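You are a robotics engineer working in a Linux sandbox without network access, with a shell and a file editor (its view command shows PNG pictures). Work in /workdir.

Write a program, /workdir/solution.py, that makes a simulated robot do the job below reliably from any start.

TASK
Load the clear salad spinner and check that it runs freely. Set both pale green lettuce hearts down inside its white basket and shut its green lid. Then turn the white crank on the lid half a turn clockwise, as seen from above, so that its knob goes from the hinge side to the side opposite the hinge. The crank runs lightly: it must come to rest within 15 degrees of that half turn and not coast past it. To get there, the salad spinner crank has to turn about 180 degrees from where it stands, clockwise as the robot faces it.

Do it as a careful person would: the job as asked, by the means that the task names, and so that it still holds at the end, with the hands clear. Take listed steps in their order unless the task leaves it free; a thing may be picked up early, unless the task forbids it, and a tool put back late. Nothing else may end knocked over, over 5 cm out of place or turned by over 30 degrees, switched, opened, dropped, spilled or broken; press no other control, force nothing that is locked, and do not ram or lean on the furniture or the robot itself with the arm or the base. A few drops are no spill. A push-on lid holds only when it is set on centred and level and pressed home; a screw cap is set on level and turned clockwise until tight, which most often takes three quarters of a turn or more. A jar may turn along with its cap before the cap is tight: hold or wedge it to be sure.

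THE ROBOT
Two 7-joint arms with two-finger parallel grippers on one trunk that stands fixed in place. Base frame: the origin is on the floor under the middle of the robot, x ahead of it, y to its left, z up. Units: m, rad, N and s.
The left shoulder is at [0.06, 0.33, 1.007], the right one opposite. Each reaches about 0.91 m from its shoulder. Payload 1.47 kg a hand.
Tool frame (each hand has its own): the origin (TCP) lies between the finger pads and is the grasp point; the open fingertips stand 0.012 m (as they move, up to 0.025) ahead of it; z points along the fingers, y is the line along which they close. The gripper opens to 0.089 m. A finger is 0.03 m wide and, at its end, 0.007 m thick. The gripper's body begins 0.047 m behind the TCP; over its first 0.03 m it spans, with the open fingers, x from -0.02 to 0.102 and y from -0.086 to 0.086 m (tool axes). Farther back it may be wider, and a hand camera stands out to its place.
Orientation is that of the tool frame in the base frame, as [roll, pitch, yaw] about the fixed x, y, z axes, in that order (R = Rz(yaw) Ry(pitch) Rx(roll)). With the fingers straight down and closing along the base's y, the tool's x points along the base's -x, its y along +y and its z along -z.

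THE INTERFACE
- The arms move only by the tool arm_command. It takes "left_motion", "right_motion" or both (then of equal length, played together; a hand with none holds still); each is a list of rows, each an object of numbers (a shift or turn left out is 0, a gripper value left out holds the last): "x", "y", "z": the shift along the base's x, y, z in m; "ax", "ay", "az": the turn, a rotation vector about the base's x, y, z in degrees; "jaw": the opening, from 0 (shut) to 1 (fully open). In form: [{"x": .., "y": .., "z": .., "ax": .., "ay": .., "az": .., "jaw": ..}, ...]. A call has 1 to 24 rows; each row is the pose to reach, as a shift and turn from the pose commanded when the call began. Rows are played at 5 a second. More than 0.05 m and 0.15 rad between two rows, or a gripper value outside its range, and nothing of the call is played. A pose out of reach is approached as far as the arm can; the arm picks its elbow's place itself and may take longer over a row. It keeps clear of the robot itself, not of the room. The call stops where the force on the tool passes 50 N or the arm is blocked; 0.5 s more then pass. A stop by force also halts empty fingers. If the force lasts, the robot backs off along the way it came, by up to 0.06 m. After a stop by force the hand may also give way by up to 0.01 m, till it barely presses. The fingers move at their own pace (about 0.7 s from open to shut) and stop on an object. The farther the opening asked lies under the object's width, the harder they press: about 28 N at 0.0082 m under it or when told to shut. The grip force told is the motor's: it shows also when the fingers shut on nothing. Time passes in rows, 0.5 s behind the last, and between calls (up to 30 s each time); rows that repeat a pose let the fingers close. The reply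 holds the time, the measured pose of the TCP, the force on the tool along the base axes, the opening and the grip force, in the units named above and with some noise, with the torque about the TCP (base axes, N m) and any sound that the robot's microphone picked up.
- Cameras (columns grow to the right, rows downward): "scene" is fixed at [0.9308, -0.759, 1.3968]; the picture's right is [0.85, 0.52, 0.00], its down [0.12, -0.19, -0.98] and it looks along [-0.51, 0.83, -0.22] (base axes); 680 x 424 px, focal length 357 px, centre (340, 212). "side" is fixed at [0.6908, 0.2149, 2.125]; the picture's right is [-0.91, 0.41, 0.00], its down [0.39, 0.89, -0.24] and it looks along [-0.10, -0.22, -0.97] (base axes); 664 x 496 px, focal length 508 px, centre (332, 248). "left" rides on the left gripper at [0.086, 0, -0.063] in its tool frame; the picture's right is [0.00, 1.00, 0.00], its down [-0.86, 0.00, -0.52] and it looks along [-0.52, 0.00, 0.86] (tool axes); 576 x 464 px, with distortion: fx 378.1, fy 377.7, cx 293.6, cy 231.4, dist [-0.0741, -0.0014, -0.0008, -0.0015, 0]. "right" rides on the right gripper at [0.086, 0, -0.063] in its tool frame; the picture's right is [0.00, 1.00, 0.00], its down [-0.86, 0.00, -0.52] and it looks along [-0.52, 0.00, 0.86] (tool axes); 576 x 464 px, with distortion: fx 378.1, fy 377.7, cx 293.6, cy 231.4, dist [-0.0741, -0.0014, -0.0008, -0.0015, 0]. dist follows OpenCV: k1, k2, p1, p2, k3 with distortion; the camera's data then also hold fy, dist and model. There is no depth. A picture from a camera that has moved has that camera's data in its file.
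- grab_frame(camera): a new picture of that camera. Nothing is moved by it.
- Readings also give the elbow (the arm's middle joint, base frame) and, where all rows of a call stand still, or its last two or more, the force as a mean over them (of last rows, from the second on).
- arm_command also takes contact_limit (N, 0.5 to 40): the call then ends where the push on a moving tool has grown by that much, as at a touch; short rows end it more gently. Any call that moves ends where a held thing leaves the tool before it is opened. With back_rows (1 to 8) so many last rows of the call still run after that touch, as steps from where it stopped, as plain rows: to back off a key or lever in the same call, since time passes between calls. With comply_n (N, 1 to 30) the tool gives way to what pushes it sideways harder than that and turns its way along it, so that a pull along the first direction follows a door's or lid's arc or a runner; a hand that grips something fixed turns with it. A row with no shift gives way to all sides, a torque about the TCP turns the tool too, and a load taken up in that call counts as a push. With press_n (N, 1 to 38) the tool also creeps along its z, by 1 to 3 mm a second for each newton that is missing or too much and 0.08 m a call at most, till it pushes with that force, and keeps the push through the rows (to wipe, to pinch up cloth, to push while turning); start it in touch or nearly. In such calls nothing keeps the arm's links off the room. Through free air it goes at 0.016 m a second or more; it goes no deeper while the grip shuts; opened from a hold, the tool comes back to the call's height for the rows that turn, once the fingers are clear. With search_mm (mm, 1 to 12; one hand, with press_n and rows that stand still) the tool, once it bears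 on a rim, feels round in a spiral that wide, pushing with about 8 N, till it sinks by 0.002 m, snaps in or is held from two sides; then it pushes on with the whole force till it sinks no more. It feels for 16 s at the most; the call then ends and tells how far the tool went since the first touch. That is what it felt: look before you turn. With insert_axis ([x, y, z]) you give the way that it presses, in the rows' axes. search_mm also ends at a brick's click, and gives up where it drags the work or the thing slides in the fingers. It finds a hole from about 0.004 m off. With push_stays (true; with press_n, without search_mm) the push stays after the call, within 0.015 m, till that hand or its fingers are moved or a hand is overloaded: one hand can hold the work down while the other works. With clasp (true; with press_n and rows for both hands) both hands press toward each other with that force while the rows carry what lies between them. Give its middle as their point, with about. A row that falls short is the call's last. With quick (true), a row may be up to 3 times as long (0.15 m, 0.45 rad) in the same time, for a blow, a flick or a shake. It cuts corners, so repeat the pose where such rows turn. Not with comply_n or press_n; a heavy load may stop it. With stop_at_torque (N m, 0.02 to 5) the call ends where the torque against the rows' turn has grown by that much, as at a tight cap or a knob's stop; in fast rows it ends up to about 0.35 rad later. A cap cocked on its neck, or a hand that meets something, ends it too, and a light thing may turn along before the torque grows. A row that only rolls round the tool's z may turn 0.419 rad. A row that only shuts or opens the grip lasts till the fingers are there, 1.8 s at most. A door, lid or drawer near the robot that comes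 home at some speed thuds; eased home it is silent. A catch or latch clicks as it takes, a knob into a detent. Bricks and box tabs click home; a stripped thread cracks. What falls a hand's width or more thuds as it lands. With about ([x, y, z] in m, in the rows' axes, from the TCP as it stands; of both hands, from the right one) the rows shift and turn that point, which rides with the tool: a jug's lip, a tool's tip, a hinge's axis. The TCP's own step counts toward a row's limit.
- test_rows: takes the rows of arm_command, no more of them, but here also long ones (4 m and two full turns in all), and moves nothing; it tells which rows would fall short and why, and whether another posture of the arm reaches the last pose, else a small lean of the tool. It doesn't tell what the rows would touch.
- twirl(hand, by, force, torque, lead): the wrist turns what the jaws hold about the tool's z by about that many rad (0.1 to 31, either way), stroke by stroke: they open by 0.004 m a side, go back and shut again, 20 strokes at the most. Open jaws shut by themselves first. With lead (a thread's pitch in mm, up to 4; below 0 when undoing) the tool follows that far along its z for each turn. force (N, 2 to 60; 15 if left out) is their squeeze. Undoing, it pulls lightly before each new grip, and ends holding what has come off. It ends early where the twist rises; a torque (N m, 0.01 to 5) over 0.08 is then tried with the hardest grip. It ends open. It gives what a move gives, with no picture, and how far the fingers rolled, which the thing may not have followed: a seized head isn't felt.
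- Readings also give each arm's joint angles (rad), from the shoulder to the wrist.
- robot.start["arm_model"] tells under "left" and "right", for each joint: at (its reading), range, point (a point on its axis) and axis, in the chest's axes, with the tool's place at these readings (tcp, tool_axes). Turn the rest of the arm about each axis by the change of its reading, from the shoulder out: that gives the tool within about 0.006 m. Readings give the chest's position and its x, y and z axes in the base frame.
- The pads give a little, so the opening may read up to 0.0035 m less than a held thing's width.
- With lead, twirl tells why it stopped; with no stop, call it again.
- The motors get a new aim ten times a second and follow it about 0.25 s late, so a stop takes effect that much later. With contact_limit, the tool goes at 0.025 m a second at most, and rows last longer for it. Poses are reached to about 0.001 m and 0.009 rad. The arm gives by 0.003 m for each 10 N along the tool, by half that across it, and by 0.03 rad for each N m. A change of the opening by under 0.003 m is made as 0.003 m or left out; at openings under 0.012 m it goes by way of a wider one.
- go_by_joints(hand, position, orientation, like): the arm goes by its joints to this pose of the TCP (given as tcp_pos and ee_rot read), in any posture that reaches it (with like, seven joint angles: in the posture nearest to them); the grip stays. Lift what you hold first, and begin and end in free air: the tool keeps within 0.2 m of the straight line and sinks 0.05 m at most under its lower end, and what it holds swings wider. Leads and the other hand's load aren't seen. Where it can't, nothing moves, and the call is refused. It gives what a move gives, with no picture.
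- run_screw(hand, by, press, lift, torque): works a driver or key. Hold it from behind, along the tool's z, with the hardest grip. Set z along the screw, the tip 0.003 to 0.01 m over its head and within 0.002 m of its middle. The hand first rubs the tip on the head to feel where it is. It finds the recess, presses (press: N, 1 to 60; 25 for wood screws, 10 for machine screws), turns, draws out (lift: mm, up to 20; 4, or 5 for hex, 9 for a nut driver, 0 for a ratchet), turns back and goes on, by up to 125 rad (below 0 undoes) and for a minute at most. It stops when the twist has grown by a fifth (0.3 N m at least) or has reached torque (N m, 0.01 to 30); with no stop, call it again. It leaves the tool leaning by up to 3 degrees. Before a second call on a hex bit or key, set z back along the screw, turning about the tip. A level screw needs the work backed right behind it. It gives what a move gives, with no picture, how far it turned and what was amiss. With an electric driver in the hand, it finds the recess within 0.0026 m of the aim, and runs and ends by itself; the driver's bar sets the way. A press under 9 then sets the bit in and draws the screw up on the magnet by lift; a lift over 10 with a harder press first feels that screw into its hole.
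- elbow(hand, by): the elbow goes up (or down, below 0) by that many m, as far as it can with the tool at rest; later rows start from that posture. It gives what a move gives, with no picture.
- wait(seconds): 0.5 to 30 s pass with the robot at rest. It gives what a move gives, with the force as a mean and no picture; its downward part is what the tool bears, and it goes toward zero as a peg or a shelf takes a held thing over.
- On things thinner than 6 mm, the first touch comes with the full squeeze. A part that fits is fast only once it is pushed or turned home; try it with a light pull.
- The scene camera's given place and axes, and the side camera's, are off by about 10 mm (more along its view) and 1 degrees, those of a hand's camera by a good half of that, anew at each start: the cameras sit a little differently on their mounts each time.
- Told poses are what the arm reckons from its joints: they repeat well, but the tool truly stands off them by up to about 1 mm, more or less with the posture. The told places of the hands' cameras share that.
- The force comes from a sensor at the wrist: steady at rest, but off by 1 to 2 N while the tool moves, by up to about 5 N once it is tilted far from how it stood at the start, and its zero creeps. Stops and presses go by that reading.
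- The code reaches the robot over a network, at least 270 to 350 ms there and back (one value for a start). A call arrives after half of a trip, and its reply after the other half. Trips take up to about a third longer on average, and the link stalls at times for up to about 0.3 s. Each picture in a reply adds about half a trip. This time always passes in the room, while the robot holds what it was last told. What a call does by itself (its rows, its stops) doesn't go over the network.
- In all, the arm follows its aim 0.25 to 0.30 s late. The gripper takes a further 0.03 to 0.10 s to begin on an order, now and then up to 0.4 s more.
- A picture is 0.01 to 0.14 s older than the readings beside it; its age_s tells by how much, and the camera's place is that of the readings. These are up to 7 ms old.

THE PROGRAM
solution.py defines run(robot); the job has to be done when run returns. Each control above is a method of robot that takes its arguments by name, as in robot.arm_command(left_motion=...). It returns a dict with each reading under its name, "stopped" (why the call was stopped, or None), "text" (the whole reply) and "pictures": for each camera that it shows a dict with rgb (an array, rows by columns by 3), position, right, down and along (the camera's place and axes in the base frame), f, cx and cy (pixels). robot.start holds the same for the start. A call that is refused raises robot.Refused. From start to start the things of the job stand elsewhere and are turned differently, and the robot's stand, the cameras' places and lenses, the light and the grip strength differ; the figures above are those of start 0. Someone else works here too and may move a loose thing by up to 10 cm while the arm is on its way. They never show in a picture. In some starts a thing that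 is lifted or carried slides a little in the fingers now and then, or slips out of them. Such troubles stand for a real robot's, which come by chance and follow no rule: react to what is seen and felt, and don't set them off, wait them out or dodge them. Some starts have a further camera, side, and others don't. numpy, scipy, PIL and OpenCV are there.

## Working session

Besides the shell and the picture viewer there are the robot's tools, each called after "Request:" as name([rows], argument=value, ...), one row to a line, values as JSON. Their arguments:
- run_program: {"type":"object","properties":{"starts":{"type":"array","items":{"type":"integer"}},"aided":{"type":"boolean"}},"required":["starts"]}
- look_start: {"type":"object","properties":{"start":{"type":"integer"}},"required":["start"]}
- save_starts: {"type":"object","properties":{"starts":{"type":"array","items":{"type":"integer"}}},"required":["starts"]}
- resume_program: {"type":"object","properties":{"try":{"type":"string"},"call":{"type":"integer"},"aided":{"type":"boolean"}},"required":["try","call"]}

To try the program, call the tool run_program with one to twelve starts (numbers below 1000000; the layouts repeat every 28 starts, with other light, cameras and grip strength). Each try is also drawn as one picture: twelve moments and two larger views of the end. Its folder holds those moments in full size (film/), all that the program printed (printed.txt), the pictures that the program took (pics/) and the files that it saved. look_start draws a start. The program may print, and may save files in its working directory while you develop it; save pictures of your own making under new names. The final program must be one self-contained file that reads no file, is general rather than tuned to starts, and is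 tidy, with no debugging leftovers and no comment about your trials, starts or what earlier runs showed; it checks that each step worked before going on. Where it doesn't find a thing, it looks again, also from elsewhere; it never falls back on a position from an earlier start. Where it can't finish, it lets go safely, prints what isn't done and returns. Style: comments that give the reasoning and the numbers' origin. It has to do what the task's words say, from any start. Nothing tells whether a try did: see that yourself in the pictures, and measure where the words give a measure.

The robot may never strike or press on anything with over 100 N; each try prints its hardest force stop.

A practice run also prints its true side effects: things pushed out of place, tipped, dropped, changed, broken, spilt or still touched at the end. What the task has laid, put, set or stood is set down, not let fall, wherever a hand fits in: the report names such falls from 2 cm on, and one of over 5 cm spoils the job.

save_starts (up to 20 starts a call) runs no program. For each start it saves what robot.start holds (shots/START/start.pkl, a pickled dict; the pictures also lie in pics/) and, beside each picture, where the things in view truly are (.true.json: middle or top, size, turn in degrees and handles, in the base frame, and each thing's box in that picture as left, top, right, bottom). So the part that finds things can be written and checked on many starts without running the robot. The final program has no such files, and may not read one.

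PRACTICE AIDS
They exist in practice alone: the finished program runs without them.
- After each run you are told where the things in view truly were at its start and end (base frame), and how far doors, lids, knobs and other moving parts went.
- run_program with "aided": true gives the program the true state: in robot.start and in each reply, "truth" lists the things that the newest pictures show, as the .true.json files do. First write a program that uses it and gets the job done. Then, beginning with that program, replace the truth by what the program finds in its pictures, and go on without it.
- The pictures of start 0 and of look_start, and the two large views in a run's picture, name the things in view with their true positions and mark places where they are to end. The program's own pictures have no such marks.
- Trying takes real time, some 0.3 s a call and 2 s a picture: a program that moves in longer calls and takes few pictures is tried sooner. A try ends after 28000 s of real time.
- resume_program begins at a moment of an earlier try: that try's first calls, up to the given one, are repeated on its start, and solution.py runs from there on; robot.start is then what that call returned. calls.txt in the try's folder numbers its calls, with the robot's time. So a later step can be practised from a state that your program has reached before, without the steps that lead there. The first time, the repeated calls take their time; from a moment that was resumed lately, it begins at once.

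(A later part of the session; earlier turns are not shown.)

```bash
cd /workdir; sed -n 1,420p solution.py
```

```text
"""Load the salad spinner with both lettuce hearts, shut its lid and give the crank half a turn."""
import contextlib
import itertools
from collections import namedtuple

import cv2
import numpy as np
from scipy.ndimage import distance_transform_edt, map_coordinates
from scipy.optimize import least_squares
from scipy.spatial.transform import Rotation

HANDS = ('left', 'right')
UP = np.array([0.0, 0.0, 1.0])
FULL_OPENING = 0.089
ARM_REACH = 0.91
HOVER = 0.075  # the last stretch to a heart, gone slowly; its start has the fingertips 0.035 m over the heart

# The hand camera's place and axes (right, down, along) in the tool frame, from the robot's description.
CAMERA_PLACE = np.array([0.086, 0.0, -0.063])
CAMERA_AXES = np.array([[0, 1, 0], [-0.855, 0, -0.519], [-0.519, 0, 0.855]]).T

COUNTER_GUESS = 0.91  # a kitchen counter's usual height; refitted from the pictures
COUNTER_TINT = np.array([1.0, 0.86, 0.62])  # its beige, hue 38 degrees: the pictures' white balance
PLAN_AREA = ((-0.1, 1.15), (-1.0, 1.0))  # x and y that the arms can reach, with a border
PLAN_STEP = 0.0016  # about one pixel of a hand camera at 0.6 m
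MATCH_BACK = 8  # how many earlier pictures a new one is matched with

# The spinner's make, measured in calibrated pictures; heights are above the counter (m).
FLOOR_HEIGHT = 0.016  # the basket's floor
BOWL_SECTION = ((0, 0.016), (0.083, 0.016), (0.102, 0.112), (0.12, 0.125), (0.1, 0))  # radius, height
PIVOT_OFFSET, PIVOT_HEIGHT = 0.128, 0.13  # the hinge's axis, from the centre
LID_RADIUS, LID_FACES = 0.124, (-0.004, 0.009)  # faces: from the plane through the hinge's axis
TAB_END, TAB_WIDTH, TAB_FACES = 0.279, 0.056, (-0.003, 0.007)  # the handle opposite the hinge
LID_TOP = 0.143  # the middle of the shut lid, which is a little domed
CRANK_RADIUS, CRANK_ARM_HEIGHT = 0.06, 0.159
KNOB_WIDTH, KNOB_TOP = 0.026, 0.197
HEART_RADIUS, HEART_LENGTH = 0.022, 0.085


def tip_length(opening):
    """How far the fingertips stand ahead of the TCP: the fingers swing on links, 12 mm when open."""
    return float(np.interp(opening, [0, 0.05, 0.068, 0.089], [0.025, 0.022, 0.019, 0.012]))


# ---------------------------------------------------------------- pictures

class Room:
    """What all pictures share: the counter's height and colour, and each hand camera's mount error."""

    def __init__(self):
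        self.counter = COUNTER_GUESS
        self.mount = {hand: np.zeros(6) for hand in HANDS}  # shift (m) and turn (rad), camera axes
        self.matches = []  # (view, view, rays in the first, rays in the second)
        self.views = []
        self.tints = {hand: [] for hand in HANDS}  # colours of matched patches, which are counter

    def balance(self, hand):
        """Channel gains that give the counter the same colour whatever the camera's cast."""
        if not self.tints[hand]:
            return np.ones(3, np.float32)
        tints = np.array(self.tints[hand])
        return np.float32(COUNTER_TINT / np.median(tints / tints[:, :1], axis=0))

    def add(self, view):
        """Match the counter's speckle with earlier pictures and refit the mounts and the height."""
        for other in self.views[-MATCH_BACK:]:
            spots, shifts = match_speckle(view.plan(), other.plan())
            if len(spots) >= 6:
                rays = view.from_plan(spots), other.from_plan(spots + shifts)
                self.matches.append((view, other, *rays))
                for one, its_rays in zip((view, other), rays):
                    tints = one.sample(cv2.blur(one.rgb, (15, 15)), one.meet(its_rays, self.counter))
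                    self.tints[one.hand] += [t for t in tints.astype(float) if 60 < t[0] < 225]
        self.views.append(view)
        if not self.matches:
            return

        def misfit(x):
            self.mount = {'left': x[:6], 'right': x[6:12]}
            self.counter = COUNTER_GUESS + x[12]
            gaps = np.concatenate([(a.meet(ra, self.counter) - b.meet(rb, self.counter))[:, :2].ravel()
                                   for a, b, ra, rb in self.matches]) / 0.001
            # Cauchy weighting drops matches on things that lie above the counter.  The priors are
            # the stated mount errors (6 mm, 0.6 degrees); 3 is for the patches' shared pose error.
            return np.r_[np.sign(gaps) * np.sqrt(np.log1p(gaps ** 2)),
                         3 * x / np.r_[([0.006] * 3 + [0.01] * 3) * 2, 0.02]]

        x = np.r_[self.mount['left'], self.mount['right'], self.counter - COUNTER_GUESS]
        misfit(least_squares(misfit, x, x_scale=0.005, max_nfev=25).x)


class View:
    """One picture of a hand camera; all geometry uses the room's current mount correction."""

    def __init__(self, room, hand, picture, opening):
        self.room, self.hand, self.opening = room, hand, opening
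        self.rgb = np.ascontiguousarray(picture['rgb'], np.uint8)
        self.told_place = np.array(picture['position'], float)
        self.told_axes = np.array([picture['right'], picture['down'], picture['along']], float).T
        self.lens = np.array([[picture['f'], 0, picture['cx']],
                              [0, picture.get('fy', picture['f']), picture['cy']], [0, 0, 1]], float)
        self.dist = np.array(picture.get('dist', np.zeros(5)), float)
        self.clear = self.beside_fingers()
        self.flat = None

    def pose(self):
        mount = self.room.mount[self.hand]
        return self.told_place + self.told_axes @ mount[:3], self.told_axes @ cv2.Rodrigues(mount[3:])[0]

    def local(self, points):
        place, axes = self.pose()
        return (np.asarray(points, float) - place) @ axes

    def through_lens(self, local):
        """Pixels of points in camera axes; those behind the camera land far outside the picture."""
        ahead = np.maximum(local[..., 2], 1e-3)
        x, y = local[..., 0] / ahead, local[..., 1] / ahead
        k1, k2, p1, p2, k3 = self.dist
        r2 = np.minimum(x * x + y * y, 2.0)  # the lens model folds back beyond the field of view
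        scale = 1 + r2 * (k1 + r2 * (k2 + r2 * k3))
        edge = np.clip(x, -2, 2), np.clip(y, -2, 2)
        u = x * scale + 2 * p1 * edge[0] * edge[1] + p2 * (r2 + 2 * edge[0] ** 2)
        v = y * scale + 2 * p2 * edge[0] * edge[1] + p1 * (r2 + 2 * edge[1] ** 2)
        return np.stack([u * self.lens[0, 0] + self.lens[0, 2], v * self.lens[1, 1] + self.lens[1, 2]], -1)

    def pixels(self, points):
        return self.through_lens(self.local(points))

    def rays(self, pixels):
        """Rays of pixels, in camera axes."""
        flat = cv2.undistortPoints(np.asarray(pixels, float).reshape(-1, 1, 2), self.lens, self.dist)
        return np.c_[flat.reshape(-1, 2), np.ones(len(flat))]

    def meet(self, rays, height):
        """Where rays meet the level plane at this height."""
        place, axes = self.pose()
        ways = rays @ axes.T
        return place + ways * ((height - place[2]) / np.minimum(ways[:, 2:], -1e-3))

    def sample(self, image, points, outside=0):
        """Values of a picture-sized array at the pixels of these points."""
        u, v = np.rint(self.pixels(points)).astype(int).T
        inside = (u >= 0) & (u < image.shape[1]) & (v >= 0) & (v < image.shape[0])
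        values = np.full((len(u),) + image.shape[2:], outside, image.dtype)
        values[inside] = image[v[inside], u[inside]]
        return values

    def beside_fingers(self):
        """Mask of the pixels that the hand's own fingers don't cover."""
        clear = np.ones(self.rgb.shape[:2], np.uint8)
        for side in (-1, 1):
            corners = np.array([(x, side * (self.opening / 2 + y), z) for x in (-0.015, 0.015) for y, z in (
                (0, tip_length(self.opening)), (0.008, tip_length(self.opening)), (0, -0.04), (0.035, -0.04))])
            outline = self.through_lens((corners - CAMERA_PLACE) @ CAMERA_AXES)
            cv2.fillConvexPoly(clear, cv2.convexHull(outline.astype(np.int32)), 0)
        # 25 px cover the mount error at the fingers' distance.
        dark = cv2.cvtColor(self.rgb, cv2.COLOR_RGB2HSV)[..., 1] < 110
        near = cv2.erode(clear, np.ones((51, 51), np.uint8)) == 0
        dark &= self.rgb.max(2) < 150
        fingers = cv2.morphologyEx((near & dark).astype(np.uint8), cv2.MORPH_OPEN, np.ones((7, 7), np.uint8))
        return cv2.dilate(fingers, np.ones((11, 11), np.uint8)) == 0

    def colours(self, blur=1.0):
        """Hue (degrees), saturation and value, with the camera's colour cast taken out."""
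        rgb = cv2.GaussianBlur(self.rgb.astype(np.float32) / 255, (0, 0), blur) * self.room.balance(self.hand)
        return cv2.split(cv2.cvtColor(rgb, cv2.COLOR_RGB2HSV))

    def plan(self):
        """The counter's speckle seen from straight above, with a mask of where this picture shows it."""
        if self.flat is None:
            xs, ys = (np.arange(low, high, PLAN_STEP) for low, high in PLAN_AREA)
            points = np.stack(np.broadcast_arrays(xs[None, :], ys[:, None], self.room.counter), -1)
            local = self.local(points)
            where = self.through_lens(local).astype(np.float32)
            grey = cv2.GaussianBlur(np.log(self.rgb[..., 1:].mean(2, dtype=np.float32) + 10), (0, 0), 0.7)
            flat = cv2.remap(grey, where, None, cv2.INTER_LINEAR)
            seen = cv2.remap(self.clear.astype(np.uint8), where, None, cv2.INTER_NEAREST) > 0
            # Beyond 0.8 m a pixel is larger than a speck.
            seen &= np.linalg.norm(local, axis=2) < 0.8
            flat = cv2.GaussianBlur(flat, (0, 0), 0.7) - cv2.GaussianBlur(flat, (0, 0), 3)
            self.flat = np.clip(flat, -0.15, 0.15), seen
            self.flat_pose = self.pose(), self.room.counter
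        return self.flat

    def from_plan(self, spots):
        """Rays (camera axes) of spots given in the pixels of this picture's plan."""
        (place, axes), height = self.flat_pose
        points = np.c_[spots * PLAN_STEP + [PLAN_AREA[0][0], PLAN_AREA[1][0]], np.full(len(spots), height)]
        return (points - place) @ axes


def match_speckle(first, second, half=12, reach=14):
    """Patch centres in the first plan and their shifts in the second (pixels of PLAN_STEP)."""
    (a, seen_a), (b, seen_b) = first, second
    size = 2 * (half + reach) + 1
    both = cv2.erode((seen_a & seen_b).astype(np.uint8), np.ones((2 * half + 9,) * 2, np.uint8))
    rows, cols = np.nonzero(both[size:-size:2 * half, size:-size:2 * half])
    spots, shifts = [], []
    for v, u in zip(size + 2 * half * rows, size + 2 * half * cols):
        patch = a[v - half:v + half + 1, u - half:u + half + 1]
        if np.median(np.abs(patch)) < 0.012:  # plain surfaces and lone edges match anywhere
            continue
        area = b[v - half - reach:v + half + reach + 1, u - half - reach:u + half + reach + 1]
        score = cv2.matchTemplate(area, patch, cv2.TM_CCOEFF_NORMED)
        _, best, _, (i, j) = cv2.minMaxLoc(score)
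        if best < 0.65 or min(i, j) == 0 or max(i, j) == 2 * reach:
            continue
        peak = [0.5 * (lo - hi) / (lo + hi - 2 * best - 1e-9)
                for lo, hi in ((score[j, i - 1], score[j, i + 1]), (score[j - 1, i], score[j + 1, i]))]
        score[max(j - 3, 0):j + 4, max(i - 3, 0):i + 4] = 0
        if score.max() < best - 0.2:
            spots.append((u, v))
            shifts.append((i - reach + peak[0], j - reach + peak[1]))
    # No more than 40 a pair, so that one pair's pose error can't outweigh the rest.
    keep = np.unique(np.linspace(0, len(spots) - 1, min(len(spots), 40)).astype(int))
    return np.array(spots, float).reshape(-1, 2)[keep], np.array(shifts, float).reshape(-1, 2)[keep]


# ---------------------------------------------------------------- the spinner

def ring(radius, count):
    turns = np.linspace(0, 2 * np.pi, count, endpoint=False)
    return radius * np.c_[np.cos(turns), np.sin(turns), np.zeros(count)]


def to_segment(points, a, b):
    a, way = np.asarray(a), np.subtract(b, a)
    share = np.clip((points - a) @ way / (way @ way), 0, 1)
    return np.linalg.norm(points - a - share[..., None] * way, axis=-1)


def lid_frames(states, counter):
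    """Pivots and lid axes (rows: toward the tab, along the hinge, out of the top) for (x, y, hinge, angle)."""
    x, y, hinge, angle = np.moveaxis(np.asarray(states, float), -1, 0)
    hinge, angle = np.radians(hinge), np.radians(angle)[..., None]
    back = np.stack([np.cos(hinge), np.sin(hinge), 0 * x], -1)
    pivot = np.stack([x, y, 0 * x + counter + PIVOT_HEIGHT], -1) + PIVOT_OFFSET * back
    return pivot, np.stack([UP * np.sin(angle) - back * np.cos(angle), np.cross(UP, back),
                            UP * np.cos(angle) + back * np.sin(angle)], -2)


class Spinner:
    """Where the spinner stands: its centre, the heading of its hinge and the lid's angle (degrees)."""

    def __init__(self, room, state):
        self.room, self.state = room, np.array(state, float)
        self.centre = np.r_[self.state[:2], room.counter]
        self.hinge, self.angle = self.state[2:]
        self.pivot, self.lid_axes = lid_frames(self.state, room.counter)

    def with_lid_at(self, angle):
        return Spinner(self.room, np.r_[self.state[:3], angle])

    def on_lid(self, points):
        return self.pivot + np.asarray(points) @ self.lid_axes

    def knob(self, heading, height):
        """A point on the knob's axis with the lid shut, at a height above the counter."""
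        return self.centre + CRANK_RADIUS * toward(heading) + height * UP

    def holds(self, place):
        """Whether a place lies within the basket, seen from above."""
        return np.linalg.norm((place - self.centre)[:2]) < 0.09

    def to_bowl(self, points):
        offset = points - self.centre
        section = np.stack([np.hypot(offset[..., 0], offset[..., 1]), offset[..., 2]], -1)
        return np.min([to_segment(section, a, b) for a, b in zip(BOWL_SECTION, BOWL_SECTION[1:])], 0)

    def to_lid(self, points):
        along, across, out = np.moveaxis((points - self.pivot) @ self.lid_axes.T, -1, 0)
        radius = np.hypot(along - PIVOT_OFFSET, across)
        disc = np.hypot(np.maximum(radius - LID_RADIUS, 0), out - np.clip(out, *LID_FACES))
        tab = np.linalg.norm([along - np.clip(along, PIVOT_OFFSET, TAB_END), out - np.clip(out, *TAB_FACES),
                              np.maximum(np.abs(across) - TAB_WIDTH / 2, 0)], axis=0)
        return np.minimum(disc, tab)

    def to_crank(self, points):
        """Distance to all the room that the crank's knob can sweep."""
        along, across, out = np.moveaxis((points - self.pivot) @ self.lid_axes.T, -1, 0)
        beyond = np.hypot(along - PIVOT_OFFSET, across) - CRANK_RADIUS - KNOB_WIDTH / 2
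        return np.hypot(np.maximum(beyond, 0), out - np.clip(out, 0, KNOB_TOP - PIVOT_HEIGHT))

    def distance(self, points):
        return np.min([self.to_bowl(points), self.to_lid(points), self.to_crank(points)], 0)

    def lid_parts(self):
        """Corner points of the lid's disc and of its tab."""
        disc = np.vstack([ring(LID_RADIUS, 48) + [PIVOT_OFFSET, 0, face] for face in LID_FACES])
        tab = list(itertools.product((0.24, TAB_END), (-TAB_WIDTH / 2, TAB_WIDTH / 2), TAB_FACES))
        return self.on_lid(disc), self.on_lid(tab)

    def off_outline(self, view, rays):
        """How many pixels these rays pass outside (or, below 0, inside) the lid's outline."""
        gaps = []
        for part in self.lid_parts():
            local = view.local(part)
            flat = local[:, :2] / np.maximum(local[:, 2:], 0.01)
            hull = flat[cv2.convexHull(flat.astype(np.float32), returnPoints=False)[:, 0]]
            edges = np.roll(hull, -1, 0) - hull
            normals = edges[:, ::-1] * [1, -1] / (np.linalg.norm(edges, axis=1, keepdims=True) + 1e-12)
            gaps.append((rays[:, :2] @ normals.T - (hull * normals).sum(1)).max(1))
        return np.min(gaps, 0) * view.lens[0, 0]

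    def hides(self, view):
        """Mask of the pixels taken up by the lid and its green hinge block, with a border."""
        mask = np.zeros(view.rgb.shape[:2], np.uint8)
        block = self.pivot + np.vstack([ring(0.03, 8), ring(0.03, 8) - 0.025 * UP])
        for part in (*self.lid_parts(), block):
            local = view.local(part)
            local = local[local[:, 2] > 0.03]
            if len(local) > 2:
                cv2.fillConvexPoly(mask, cv2.convexHull(view.through_lens(local).astype(np.int32)), 1)
        return cv2.dilate(mask, np.ones((9, 9), np.uint8)) > 0


def lid_evidence(view):
    """Votes per pixel (+1 the lid's green, -1 anything else, 0 hidden) and rays along the green's outline."""
    hue, saturation, value = view.colours()
    # The lid has hue 80 to 88 and saturation 0.72; lettuce has 60 to 75 and 0.45 to 0.6.
    sure = (hue > 74) & (hue < 110) & (saturation > 0.6) & (value > 0.08)
    # Halfway to the counter's colour, so that the outline lies mid-edge and takes in the lid's sheen.
    green = ((hue > 64) & (hue < 115) & (saturation > 0.4) & (value > 0.08)).astype(np.uint8)
    count, labels = cv2.connectedComponents(cv2.morphologyEx(green, cv2.MORPH_OPEN, np.ones((3, 3), np.uint8)))
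    lid = np.bincount(labels[sure], minlength=count) > np.maximum(0.4 * np.bincount(labels.ravel()), 800)
    lid[0] = False
    lid = lid[labels]
    contours = cv2.findContours(lid.astype(np.uint8), cv2.RETR_EXTERNAL, cv2.CHAIN_APPROX_NONE)[0]
    outline = np.vstack([c[::4, 0] for c in contours] + [np.zeros((0, 2), int)])
    trusted = cv2.erode(np.pad(view.clear, 1).astype(np.uint8), np.ones((9, 9), np.uint8))[1:-1, 1:-1]
    outline = outline[trusted[outline[:, 1], outline[:, 0]] > 0]
    votes = (np.where(lid, 1, -1) * view.clear).astype(np.int8)
    return votes, view.rays(outline) if len(outline) else np.zeros((0, 3))


def fit_spinner(room, views, guesses, known=None):
    """The spinner whose lid best explains the green in these pictures, or None if none does.

    The guesses (x, y, hinge, angle) are ranked by colour, the best are fitted to the outline.
    A known earlier state is tried as well, and holds whatever the pictures leave open.
    """
    evidence = [(view, *lid_evidence(view)) for view in views]
    evidence = [e for e in evidence if len(e[2]) >= 15]
    if not evidence:
        return None
    inside = np.vstack([ring(0.08, 6), ring(0.108, 14), [[0.138, 0, 0]]]) + [PIVOT_OFFSET, 0, 0]
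    outside = np.delete(ring(0.15, 14), 0, 0) + [PIVOT_OFFSET, 0, 0]

    def votes_for(states, points):
        pivots, axes = lid_frames(states, room.counter)
        spots = (pivots[:, None] + points @ axes).reshape(-1, 3)
        return np.hstack([view.sample(votes, spots).reshape(len(states), -1) for view, votes, _ in evidence])

    def gaps(state):
        spinner = Spinner(room, state)
        # Contour pixels lie half a pixel inside the true edge.
        return np.concatenate([spinner.off_outline(view, rays) + 0.5 for view, _, rays in evidence])

    guesses = np.array(guesses, float)
    score = votes_for(guesses, inside).sum(1) - (votes_for(guesses, outside) > 0).sum(1)
    starts = list(guesses[np.argsort(-score)[:3]]) + ([] if known is None else [known])
    best, most = None, 0
    for start in starts:
        state = start
        # The lid's angle is held tightly to its guess: one picture hardly tells it from a shift.
        for pixels in (8, 1.5):
            def misfit(x):
                off = gaps(x) / pixels
                return np.r_[np.sign(off) * np.sqrt(np.log1p(off ** 2)), (x - start) / [0.01, 0.01, 2, 0.3]]
            state = least_squares(misfit, state, x_scale=[0.002, 0.002, 1, 1], max_nfev=20).x
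        on_edge = np.exp(-(gaps(state) / 3) ** 2)
        votes = votes_for(state[None], inside)
        covered = (votes > 0).sum() / max((votes != 0).sum(), 1)
        # Sheen and the crank take up to a third of the green; they also add false stretches of outline.
        if covered > 0.6 and on_edge.mean() > 0.35 and on_edge.sum() > max(most, 40):
            best, most = Spinner(room, state), on_edge.sum()
    return best


def search_spinner(room, views):
    """Look for the open spinner anywhere in reach; its opening faces the robot to within 50 degrees."""
    places = itertools.product(np.arange(0.15, 0.95, 0.03), np.arange(-0.78, 0.79, 0.03))
    return fit_spinner(room, views, [(x, y, heading_of((x, y)) + turn, 90)
                                     for x, y in places for turn in (-50, -25, 0, 25, 50)])


def track_spinner(spinner, view, angles):
    """Find the spinner again within the 0.1 m that it may have been moved, its lid at one of these angles."""
    shifts = np.arange(-0.12, 0.121, 0.015)
    guesses = [np.r_[spinner.state[:3] + step, angle]
               for step in itertools.product(shifts, shifts, (-20, -10, 0, 10, 20)) for angle in angles]
    return fit_spinner(spinner.room, [view], guesses, np.r_[spinner.state[:3], angles[0]])


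def find_knob(spinner, view):
    """Heading of the crank's knob in a picture from above, or None.

    Arm and knob are colourless on the green; sheen is too, but has no green right beside it.
    """
    grey = np.clip((0.55 - view.colours()[1]) / 0.3, 0, 1) * view.clear
    headings = np.arange(0, 360, 1.0)

    def greyness(spots):
        along, across, height = np.array(spots).T
        points = [spinner.centre + np.outer(along, toward(h)) + np.outer(across, toward(h + 90))
                  + np.outer(height, UP) for h in headings]
        return view.sample(grey, np.vstack(points)).reshape(len(headings), -1).mean(1)

    top = np.array([CRANK_RADIUS, 0, KNOB_TOP])
    rod = [(along, across, CRANK_ARM_HEIGHT) for along in (0.038, 0.042, 0.046) for across in (-0.005, 0, 0.005)]
    beside = [(along, across, CRANK_ARM_HEIGHT) for along in (0.038, 0.042, 0.046) for across in (-0.014, 0.014)]
    around = [spot for spot in ring(KNOB_WIDTH / 2 + 0.004, 16) if spot[0] > -0.005] + top
    score = (greyness(np.vstack([ring(0.005, 6) + top, ring(0.0105, 16) + top, rod]))
             - greyness(np.vstack([around, beside])))
    if score.max() < 0.35:
        return None
    peak = headings[score.argmax()]
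    offsets = wrap(headings - peak)
    weights = np.maximum(score - 0.7 * score.max(), 0) * (np.abs(offsets) < 20)
    return peak + float(weights @ offsets / weights.sum())
```

```bash
cd /workdir; sed -n 420,900p solution.py
```

```text
    return peak + float(weights @ offsets / weights.sum())


# ---------------------------------------------------------------- lettuce and clutter

Heart = namedtuple('Heart', 'centre outline area whole')


def lettuce_mask(view, spinner):
    """Pale green pixels.  The dumpling press is as green but has a saturation under 0.25."""
    hue, saturation, value = view.colours(1.5)
    mask = (hue > 51) & (hue < 100) & (saturation > 0.3) & (value > 0.06) & view.clear & ~spinner.hides(view)
    mask = cv2.morphologyEx(mask.astype(np.uint8), cv2.MORPH_OPEN, np.ones((5, 5), np.uint8))
    return cv2.morphologyEx(mask, cv2.MORPH_CLOSE, np.ones((5, 5), np.uint8))


def centroid(outline):
    moments = cv2.moments(outline[:, :2].astype(np.float32) * 1000)
    return np.r_[np.array([moments['m10'], moments['m01']]) / moments['m00'] / 1000, outline[0, 2]]


def lettuce_patches(view, spinner, floor):
    """Each pale green patch, laid on the plane through the middle of a heart that lies on this floor."""
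    place = view.pose()[0]
    open_view = np.pad(view.clear & ~spinner.hides(view), 1).astype(np.uint8)
    open_view = cv2.erode(open_view, np.ones((5, 5), np.uint8))[1:-1, 1:-1]
    patches = []
    for contour in cv2.findContours(lettuce_mask(view, spinner), cv2.RETR_EXTERNAL, cv2.CHAIN_APPROX_NONE)[0]:
        pixels = contour[:, 0]
        if len(pixels) < 30:
            continue
        outline = view.meet(view.rays(pixels), floor + HEART_RADIUS)
        area = cv2.contourArea(outline[:, :2].astype(np.float32))
        if area < 0.0001:
            continue
        centre = centroid(outline)
        # Seen aslant, a round body's shadow on the plane is stretched by 1 / cosine along the view.
        sight = centre - place
        cosine = -sight[2] / np.linalg.norm(sight)
        if cosine < 0.45:
            continue
        way = toward(heading_of(sight))
        outline = outline - np.outer((outline - centre) @ way * (1 - cosine), way)
        whole = open_view[pixels[:, 1], pixels[:, 0]].mean() > 0.97
        patches.append(Heart(centre, outline, area * cosine, whole))
    return patches


def hearts_on_counter(view, spinner):
    """Patches of a heart's size (0.085 by 0.05 m, about 0.003 m2) outside the bowl."""
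    hearts = []
    place = view.pose()[0]
    for patch in lettuce_patches(view, spinner, spinner.room.counter):
        width, length = sorted(cv2.minAreaRect(patch.outline[:, :2].astype(np.float32))[1])
        # The line of sight to lettuce in the basket goes on to meet this plane outside the bowl.
        in_basket = patch.centre + (place - patch.centre) * FLOOR_HEIGHT / (place - patch.centre)[2]
        if (0.0014 < patch.area < 0.0048 and 0.024 < width < 0.068 and 0.045 < length < 0.11
                and patch.area > 0.55 * width * length
                and np.linalg.norm((in_basket - spinner.centre)[:2]) > 0.115):
            hearts.append(patch)
    return hearts


def hearts_in_basket(view, spinner):
    """The one or two hearts that the basket shows."""
    patches = [patch for patch in lettuce_patches(view, spinner, spinner.room.counter + FLOOR_HEIGHT)
               if patch.area > 0.0008 and spinner.holds(patch.centre)]
    patches.sort(key=lambda patch: -patch.area)
    return parted(patches[0]) if len(patches) == 1 else patches[:2]


def parted(patch):
    """The patch as it is, or as two hearts that touch: cut where that leaves the parts most nearly convex."""
    def hull(part):
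        return cv2.contourArea(cv2.convexHull(part[:, :2].astype(np.float32)))

    outline = patch.outline[::max(len(patch.outline) // 60, 1)]
    cuts = [(outline[i:j + 1], np.vstack([outline[j:], outline[:i + 1]]))
            for i, j in itertools.combinations(range(len(outline)), 2)]
    cuts = [cut for cut in cuts if min(map(hull, cut)) > max(0.3 * patch.area, 0.0009)]
    if not cuts:
        return [patch]
    cut = min(cuts, key=lambda cut: sum(map(hull, cut)) + 0.002 * np.linalg.norm(cut[0][0] - cut[0][-1]))
    # One heart shows 0.0031 m2 at most and is all but convex.
    if patch.area < 0.0037 and (patch.area < 0.003 or sum(map(hull, cut)) > 0.92 * hull(outline)):
        return [patch]
    parts = [np.vstack([part, np.linspace(part[-1], part[0], 12)[1:-1]]) for part in cut]
    return [Heart(centroid(part), part, hull(part), False) for part in parts]


def closest(hearts, place):
    return min(hearts, key=lambda heart: np.linalg.norm(heart.centre - place), default=None)


def gather_hearts(views, spinner):
    """Hearts over several pictures, the best attested first; each from its steepest whole view."""
    sightings = [(heart, view) for view in views for heart in hearts_on_counter(view, spinner)]
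    sightings.sort(key=lambda s: (not s[0].whole, np.linalg.norm((s[0].centre - s[1].pose()[0])[:2])))
    groups = []
    for heart, _ in sightings:
        near = [g for g in groups if np.linalg.norm(g[0].centre - heart.centre) < 0.04]
        if near:
            near[0].append(heart)
        else:
            groups.append([heart])
    return [g[0] for g in sorted(groups, key=lambda g: -sum(1 + h.whole for h in g))]


class Clutter:
    """Room taken by the other things, carved out of cubes: where a picture shows counter, nothing stands before it.

    It is a guess (glass is missed, flat things come out too tall), so it steers choices and forbids none.
    """
    STEP = 0.01
    LEVELS = 30

    def __init__(self, room):
        self.room = room
        self.corner = np.array([PLAN_AREA[0][0], PLAN_AREA[1][0], room.counter + self.STEP])
        shape = [round((high - low) / self.STEP) for low, high in PLAN_AREA] + [self.LEVELS]
        self.cubes = self.corner + self.STEP * np.moveaxis(np.indices(shape), 0, -1)
        self.empty = np.zeros(shape, bool)
        self.filled = np.zeros(shape, int)
        self.field = np.ones(shape)

    def carve(self, views, spinner):
        for view in views:
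            hue, saturation, value = view.colours(3)
            counter = (np.abs(hue - 39) < 10) & (np.abs(saturation - 0.39) < 0.12) & (value > 0.15)
            counter |= (value > 0.9) & (saturation < 0.4) & (np.abs(hue - 48) < 18)  # where red is clipped
            counter |= cv2.dilate(lettuce_mask(view, spinner), np.ones((9, 9), np.uint8)) > 0
            counter = cv2.erode(cv2.medianBlur(counter.astype(np.uint8), 7), np.ones((5, 5), np.uint8))
            verdict = (np.where(counter > 0, 1, -1) * view.clear).astype(np.int8)
            open_cubes = ~self.empty
            verdict = view.sample(verdict, self.cubes[open_cubes])
            self.filled[open_cubes] += verdict < 0
            self.empty[open_cubes] = verdict > 0
        # One picture gives only a cone; and things stand on the counter, so a gap ends a column.
        solid = np.cumprod(~self.empty & (self.filled >= 2), axis=2).astype(bool)
        # The spinner has its own, exact model.
        reach = self.cubes[:, :, 0] - spinner.centre
        solid[np.linalg.norm(reach[..., :2], axis=2) < 0.15] = False
        solid[spinner.to_lid(self.cubes[:, :, -5]) < 0.04] = False
        # Nearer than the nearest matched speckle lies the gap before the counter, whose floor is no thing.
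        speckle = np.vstack([view.meet(rays, self.room.counter) for view, _, rays, _ in self.room.matches])
        bearing, distance = np.arctan2(self.cubes[:, :, 0, 1], self.cubes[:, :, 0, 0]), np.hypot(*speckle[:, :2].T)
        for middle in np.radians(np.arange(-175, 180, 10)):
            alike = np.abs(np.arctan2(speckle[:, 1], speckle[:, 0]) - middle) < 0.15
            edge = np.percentile(distance[alike], 3) if alike.any() else np.inf
            solid[(np.abs(bearing - middle) < 0.088) & (np.hypot(*self.cubes[:, :, 0, :2].T).T < edge)] = False
        if solid.any():
            self.field = (distance_transform_edt(~solid) - 0.5) * self.STEP

    def distance(self, points):
        index = np.moveaxis((points - self.corner) / self.STEP, -1, 0)
        above = np.maximum(index[2] - self.LEVELS + 1, 0) * self.STEP
        return map_coordinates(self.field, index, order=1, mode='nearest') + above


# ---------------------------------------------------------------- the arms

class Trouble(Exception):
    """A step did not go as planned; the text says how."""


class Slip(Trouble):
    """A held heart left the fingers, which is no reason to give up."""


def heading_of(vector):
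    return float(np.degrees(np.arctan2(vector[1], vector[0])))


def toward(heading):
    return np.array([np.cos(np.radians(heading)), np.sin(np.radians(heading)), 0.0])


def wrap(degrees):
    return (degrees + 180) % 360 - 180


def make_pose(place, heading, pitch=0.0, side=0.0):
    """A pose is (x, y, z, lean x, lean y, heading), so that poses can be blended linearly.

    The heading (degrees, not wrapped) is the side on which the camera sits when the fingers point
    down.  The lean (degrees) then swings the fingers: by pitch toward the heading, by side to its left.
    """
    lean = pitch * toward(heading) + side * toward(heading + 90)
    return np.r_[place, lean[:2], heading]


def axes_of(poses):
    """Tool axes (columns) of one pose or of an array of poses."""
    poses = np.asarray(poses, float)
    rows = poses.reshape(-1, 6)
    zero = np.zeros(len(rows))
    turn = (Rotation.from_rotvec(np.c_[rows[:, 4], -rows[:, 3], zero], degrees=True)
            * Rotation.from_rotvec(np.c_[zero, zero, rows[:, 5]], degrees=True))
    return (turn.as_matrix() * [1, -1, -1]).reshape(poses.shape[:-1] + (3, 3))


def shifted(pose, by):
    return pose + np.r_[by, 0, 0, 0]


def backed(pose, by):
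    """The pose drawn back along the fingers."""
    return shifted(pose, -by * axes_of(pose)[:, 2])


def in_steps(poses, step=0.04, turn=7.5):
    """Poses along a chain, without its first, no farther apart than a row may be (0.05 m, 8.6 degrees)."""
    steps = []
    for a, b in zip(poses, poses[1:]):
        count = max(np.linalg.norm((b - a)[:3]) / step, (np.linalg.norm((b - a)[3:5]) + abs((b - a)[5])) / turn, 1)
        steps += list(np.linspace(a, b, int(np.ceil(count)) + 1)[1:])
    return np.array(steps)


def spread(items, most):
    """No more than so many of the items, evenly picked."""
    return [items[i] for i in np.linspace(len(items) - 1, 0, np.clip(most, 0, len(items))).round().astype(int)]


class Arm:
    """One arm: its last readings, its reach, and moves that report how they ended."""

    def __init__(self, robot, room, hand):
        self.robot, self.room, self.hand = robot, room, hand
        self.side = 1 if hand == 'left' else -1
        self.shoulder = np.array(robot.start['chest position']) + [0.06, 0.33 * self.side, 0]
        self.home = make_pose(self.shoulder + [0.27, 0, 0.353], 0, 45)
        self.reply = robot.start
        self.pose = self.measured(self.heading_by_joints())

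    def reading(self, name):
        return self.reply[f'{self.hand}_{name}']

    def outward(self, place):
        """Heading from the shoulder to a place."""
        return heading_of(np.asarray(place)[:3] - self.shoulder)

    def heading_by_joints(self):
        """The last joint reads zero with the camera on the far side, which tells the heading's winding."""
        return self.outward(self.reading('tcp_pos')) + self.side * np.degrees(self.reading('joint angles')[6])

    def measured(self, near):
        axes = Rotation.from_euler('xyz', self.reading('ee_rot')).as_matrix()
        fingers = axes[:, 2]
        lean = np.degrees(np.arccos(np.clip(-fingers[2], -1, 1))) * toward(heading_of(fingers))
        upright = Rotation.from_rotvec([-lean[1], lean[0], 0], degrees=True).apply(axes[:, 0])
        return np.r_[self.reading('tcp_pos'), lean[:2], near + wrap(heading_of(upright) - near)]

    def spare(self, poses):
        """Reach to spare (m) at these poses; -1 where the last joint would come near its end (175 degrees).

        From the arm's model: the wrist lies 0.247 m behind the TCP and 0.076 m off the tool's axis,
        and can be 0.649 m from the shoulder at most.
        """
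        poses = np.atleast_2d(poses)
        fingers = axes_of(poses)[:, :, 2]
        span = poses[:, :3] - 0.247 * fingers - self.shoulder
        along = (span * fingers).sum(1)
        across = np.linalg.norm(span - along[:, None] * fingers, axis=1) - 0.076
        wound = np.abs(poses[:, 5] - np.degrees(np.arctan2(span[:, 1], span[:, 0])))
        return np.where(wound < 150, 0.649 - np.hypot(along, across), -1.0)

    def rows(self, poses, opening=None):
        """Rows of arm_command for these poses, as seen from the present one."""
        turns = Rotation.from_matrix(axes_of(poses) @ axes_of(self.pose).T).as_rotvec(degrees=True)
        # Past half a turn, a rotation vector has to keep its way round.
        for before, turn in zip(turns, turns[1:]):
            if np.linalg.norm(turn - before) > 180:
                turn -= 360 * turn / np.linalg.norm(turn)
        rows = [dict(zip(('x', 'y', 'z', 'ax', 'ay', 'az'), map(float, np.r_[pose[:3] - self.pose[:3], turn])))
                for pose, turn in zip(poses, turns)]
        if opening is not None:
            rows[0]['jaw'] = float(np.clip(opening / FULL_OPENING, 0, 1))
        return rows

    def command(self, rows, near, **options):
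        self.reply = self.robot.arm_command(**{f'{self.hand}_motion': rows}, **options)
        self.pose = self.measured(near)

    def can_follow(self, poses):
        """Ask the robot whether the arm reaches all along this chain from where it is."""
        chain = [self.pose] + list(poses)
        steps = in_steps(chain)
        # A test takes 24 rows: the chain's own poses first, then as many as fit of those between.
        between = [i for i, step in enumerate(steps) if not any(np.allclose(step, pose) for pose in chain)]
        picks = sorted(spread(np.setdiff1d(range(len(steps)), between), 24) + spread(between, 24 - len(poses)))
        reply = self.robot.test_rows(**{f'{self.hand}_motion': self.rows(steps[picks[-24:]])})
        return f'{self.hand} hand would fall short' not in reply

    def follow(self, poses, opening=None, step=0.04, turn=7.5, **options):
        """Move through the poses; returns why the robot stopped, or None if it didn't."""
        steps = in_steps([self.pose] + list(poses), step, turn)
        for chunk in np.array_split(steps, -(-len(steps) // 24)):
            self.command(self.rows(chunk, opening), chunk[len(chunk) // 2, 5], **options)
            opening = None
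            if 'held thing left the tool' in (self.reply['stopped'] or ''):
                raise Slip(f'what the {self.hand} hand held slipped out of its fingers')
            if self.reply['stopped']:
                return self.reply['stopped']
            miss = np.abs(self.pose - chunk[-1])
            if miss[:3].max() > 0.012 or miss[3:].max() > 5:
                raise Trouble(f'the {self.hand} arm fell short of a pose')
        return None

    def go(self, poses, opening=None, **options):
        """Move through the poses where nothing should be in the way."""
        stopped = self.follow(poses, opening, **options)
        if stopped:
            raise Trouble(f'the {self.hand} arm {stopped}')

    def unwind(self):
        """Go home by the joints, into the plain posture there: elbow up, wrist bent forward."""
        angles = Rotation.from_matrix(axes_of(self.home)).as_euler('xyz')
        self.reply = self.robot.go_by_joints(hand=self.hand, position=self.home[:3].tolist(),
                                             orientation=angles.tolist(), like=[0, -0.915, 0, 1.9, 0, 1.375, 0])
        self.pose = self.measured(self.heading_by_joints())

    def jaw(self, opening):
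        """Set the opening (m); returns the grip force."""
        self.command([{'jaw': float(np.clip(opening / FULL_OPENING, 0, 1))}], self.pose[5])
        return self.reading('gripper_force')

    def grip(self, opening):
        """Set the opening; returns the force once it has settled, since the fingers overshoot at a first touch."""
        force = self.jaw(opening)
        if force > 0.7 or self.reading('width') > opening + 0.001:
            for _ in range(4):
                self.reply = self.robot.wait(seconds=0.5)
                before, force = force, self.reading('gripper_force')
                if abs(force - before) < 1 and force > 0.7:
                    break
        return force

    def look(self, learn=True):
        """A new picture of this hand's camera; with learn, it also refines the cameras' mounts."""
        picture = self.robot.grab_frame(camera=self.hand)['pictures'][self.hand]
        view = View(self.room, self.hand, picture, self.reading('width'))
        if learn:
            self.room.add(view)
        return view


# ---------------------------------------------------------------- planning

Grasp = namedtuple('Grasp', 'arm pose hover opening load pitch side in_basket')


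def hand_balls(opening):
    """The hand as balls (x, y, z, radius) in the tool frame, from its description and its outline in pictures."""
    tip, half = tip_length(opening), opening / 2
    # The knuckles swing out and back as the fingers open.
    knuckle = np.array([np.interp(opening, [0, 0.05, 0.068, 0.089], ends)
                        for ends in ([0.052, 0.074, 0.081, 0.088], [-0.04, -0.053, -0.06, -0.07])]) - [0.012, 0]
    balls = []
    for side in (-1, 1):
        for x in (-0.011, 0, 0.011):
            balls += [(x, side * (half + 0.0035), tip - back, 0.004) for back in (0.004, 0.012)]
            balls += [(x * 0.85, side * (half + 0.006), tip - back, 0.006) for back in (0.022, 0.033)]
        link = np.vstack([np.linspace([half + 0.011, tip - 0.046], knuckle, 4), (knuckle + [0.04, -0.095]) / 2])
        balls += [(x, side * y, z, 0.012) for x in (-0.006, 0.006) for y, z in link]
        balls += [(0, side * 0.034, -0.067, 0.02), (0, side * 0.025, -0.095, 0.03), (0, side * 0.016, -0.128, 0.038)]
        balls += [(0.092, side * 0.007, -0.078, 0.023)]  # camera
        balls += [(-0.046, side * 0.008, z, 0.014) for z in (-0.094, -0.11)]  # box on the other side
    balls += [(0, 0, -0.067, 0.02), (0.062, 0, -0.103, 0.017), (0, 0, -0.165, 0.04), (0, 0, -0.21, 0.045),
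              (0, 0, -0.255, 0.05)]
    return np.array(balls)


def placed(balls, poses):
    """Centres of tool-frame balls at each pose."""
    poses = np.atleast_2d(poses)
    return poses[:, None, :3] + balls[:, :3] @ axes_of(poses).transpose(0, 2, 1)


def clearance(distance, balls, poses):
    """Least gap at each pose between the balls and what this distance function stands for."""
    return (distance(placed(balls, poses)) - balls[:, 3]).min(1)


def lacking(gap, wanted):
    """Cost that grows from 0 at the wanted gap to 1 at a touch, and on beyond it."""
    return np.maximum(1 - gap / wanted, 0) ** 2


def lean_to_reach(arm, pose, spare=0.015):
    """The pose with its fingers leant away from the shoulder as little as the arm's reach needs."""
    leans = np.arange(0, 50, 1.0)[:, None] * np.r_[0, 0, 0, toward(arm.outward(pose))[:2], 0]
    enough = arm.spare(pose + leans) >= spare
    return pose + leans[enough.argmax()]


def way_out(poses):
    """The most upright direction in the plane of the fingers: along it, they pass either side of a thing."""
    closing = axes_of(poses)[..., 1]
    way = UP - closing[..., 2:] * closing
    return way / np.linalg.norm(way, axis=-1, keepdims=True)


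def plan_route(arm, goal, balls, spinner, clutter):
    """Poses from where the arm is to the goal: straight, or over waypoints higher up and nearer the shoulder."""
    start = arm.pose
    routes = [[goal]]
    for rise, pull in itertools.product((0, 0.05, 0.12, 0.2), (0, 0.08, 0.16)):
        top = min(max(start[2], goal[2]) + rise, max(arm.home[2], start[2], goal[2]))
        ends = [np.r_[pose[:2] - pull * toward(arm.outward(pose))[:2], top, pose[3:]] for pose in (start, goal)]
        routes += [[lean_to_reach(arm, pose) for pose in via] + [goal]
                   for via in ([ends[0]], [ends[1]], ends, [(ends[0] + ends[1]) / 2])]
    routes.append([arm.home, goal])

    def cost(route):
        steps = in_steps([start] + route, 0.015, 6)
        gap = clearance(spinner.distance, balls, steps)
        low = (placed(balls, steps)[..., 2] - balls[:, 3]).min(1) - spinner.room.counter
        return (10 * lacking(gap, 0.025).sum() + 10 * lacking(low, 0.02).sum() + 100 * (arm.spare(steps) < 0.004).sum()
                + 0.5 * np.minimum(lacking(clearance(clutter.distance, balls, steps), 0.025), 2).sum()
                + 0.04 * len(steps))

    return sorted(routes, key=cost)


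def plan_view(arm, target, height, spinner, clutter, keep=()):
    """A pose from which the hand's camera looks down on the target from this height, past the points to keep in sight."""
    out = arm.outward(target)
    offsets = np.vstack([np.zeros(3), ring(0.04, 6), ring(0.08, 8), ring(0.13, 8)])
    poses = np.array([make_pose(target + offset + height * UP, out + turn, pitch) for offset in offsets
                      for turn in (-60, -30, 0, 30, 60) for pitch in (25, 31, 38, 45, 55)])
    axes, cameras = axes_of(poses), poses[:, :3].copy()
    poses[:, :3] -= axes @ CAMERA_PLACE
    sight = np.einsum('nij,ni->nj', axes @ CAMERA_AXES, target - cameras)
    # The fingers begin 14 degrees below the picture's middle, so the target belongs a little above it.
    off_centre = np.hypot(sight[:, 0] / sight[:, 2], sight[:, 1] / sight[:, 2] + 0.03)
    balls = hand_balls(FULL_OPENING)
    cost = (20 * off_centre ** 2 + 10 * (np.linalg.norm((cameras - target)[:, :2], axis=1) / height) ** 2
            + 0.003 * np.abs(poses[:, 5] - out) + 100 * (arm.spare(poses) < 0.015)
            + 20 * lacking(clearance(spinner.distance, balls, poses), 0.04)
            + np.minimum(lacking(clearance(clutter.distance, balls, poses), 0.03), 2))
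    for point in keep:
        line = point + np.linspace(0.1, 0.9, 17)[:, None, None] * (cameras - point)
        cost += 2 * lacking(spinner.distance(line).min(0), 0.015)
    return poses[cost.argmin()]


def to_hearts(hearts):
    """Distance function of lying hearts, each taken as balls along its length."""
    middles = [np.full(3, 9.0)]  # far away, for when there is no heart
    for heart in hearts:
        flat = (heart.outline - heart.centre)[:, :2]
        along = np.linalg.eigh(np.cov(flat.T))[1][:, 1]
        ends = np.percentile(flat @ along, [0, 100]) + [HEART_RADIUS, -HEART_RADIUS]
        middles += list(heart.centre + np.outer(np.linspace(*ends, 4), np.r_[along, 0]))
    return lambda points: np.min([np.linalg.norm(points - middle, axis=-1) for middle in middles], 0) - HEART_RADIUS


def plan_grasps(arms, heart, others, spinner, clutter, failed):
    """Ways to take a heart across its narrow side, the best first; those like a failed one come late."""
    flat = heart.outline - heart.centre
    narrow = min(np.arange(0, 180, 2), key=lambda h: np.ptp(flat @ toward(h)))
    body = heart.centre + np.outer((-0.02, 0, 0.02), toward(narrow - 90))
    to_others = to_hearts(others)
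    in_basket = spinner.holds(heart.centre)
    # In the basket room is short: a finger may come down on the heart's flank and wedge it off the wall.
    wanted, depth, rise, wedges = (0.006, 0.008, 0.12, (0, 0.008, 0.014)) if in_basket else (0.015, 0.013, HOVER, (0,))
    pitch, side = np.array(list(itertools.product(range(-30, 46, 5), range(-28, 29, 4)))).T
    options = []
    for turn, wedge in itertools.product((0, -12, 12, -24, 24), wedges):
        along, across = toward(narrow + turn - 90), toward(narrow + turn)
        # The pads are 0.03 m wide: centre them on the outline that they will meet, but open for all of it.
        between = flat[np.abs(flat @ along) < 0.015] @ across
        middle = heart.centre + across * (between.max() + between.min()) / 2
        opening = min(2 * np.abs((heart.outline - middle) @ across).max() + 0.016, FULL_OPENING)
        middle += wedge * across * np.sign((spinner.centre - middle) @ across)
        balls = hand_balls(opening)
        # The fingers grow longer as they close.
        tips = np.vstack([balls[balls[:, 2] > 0], hand_balls(2 * HEART_RADIUS)[balls[:, 2] > 0]])
        for arm, flip in itertools.product(arms, (-90, 90)):
            out = arm.outward(middle)
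```

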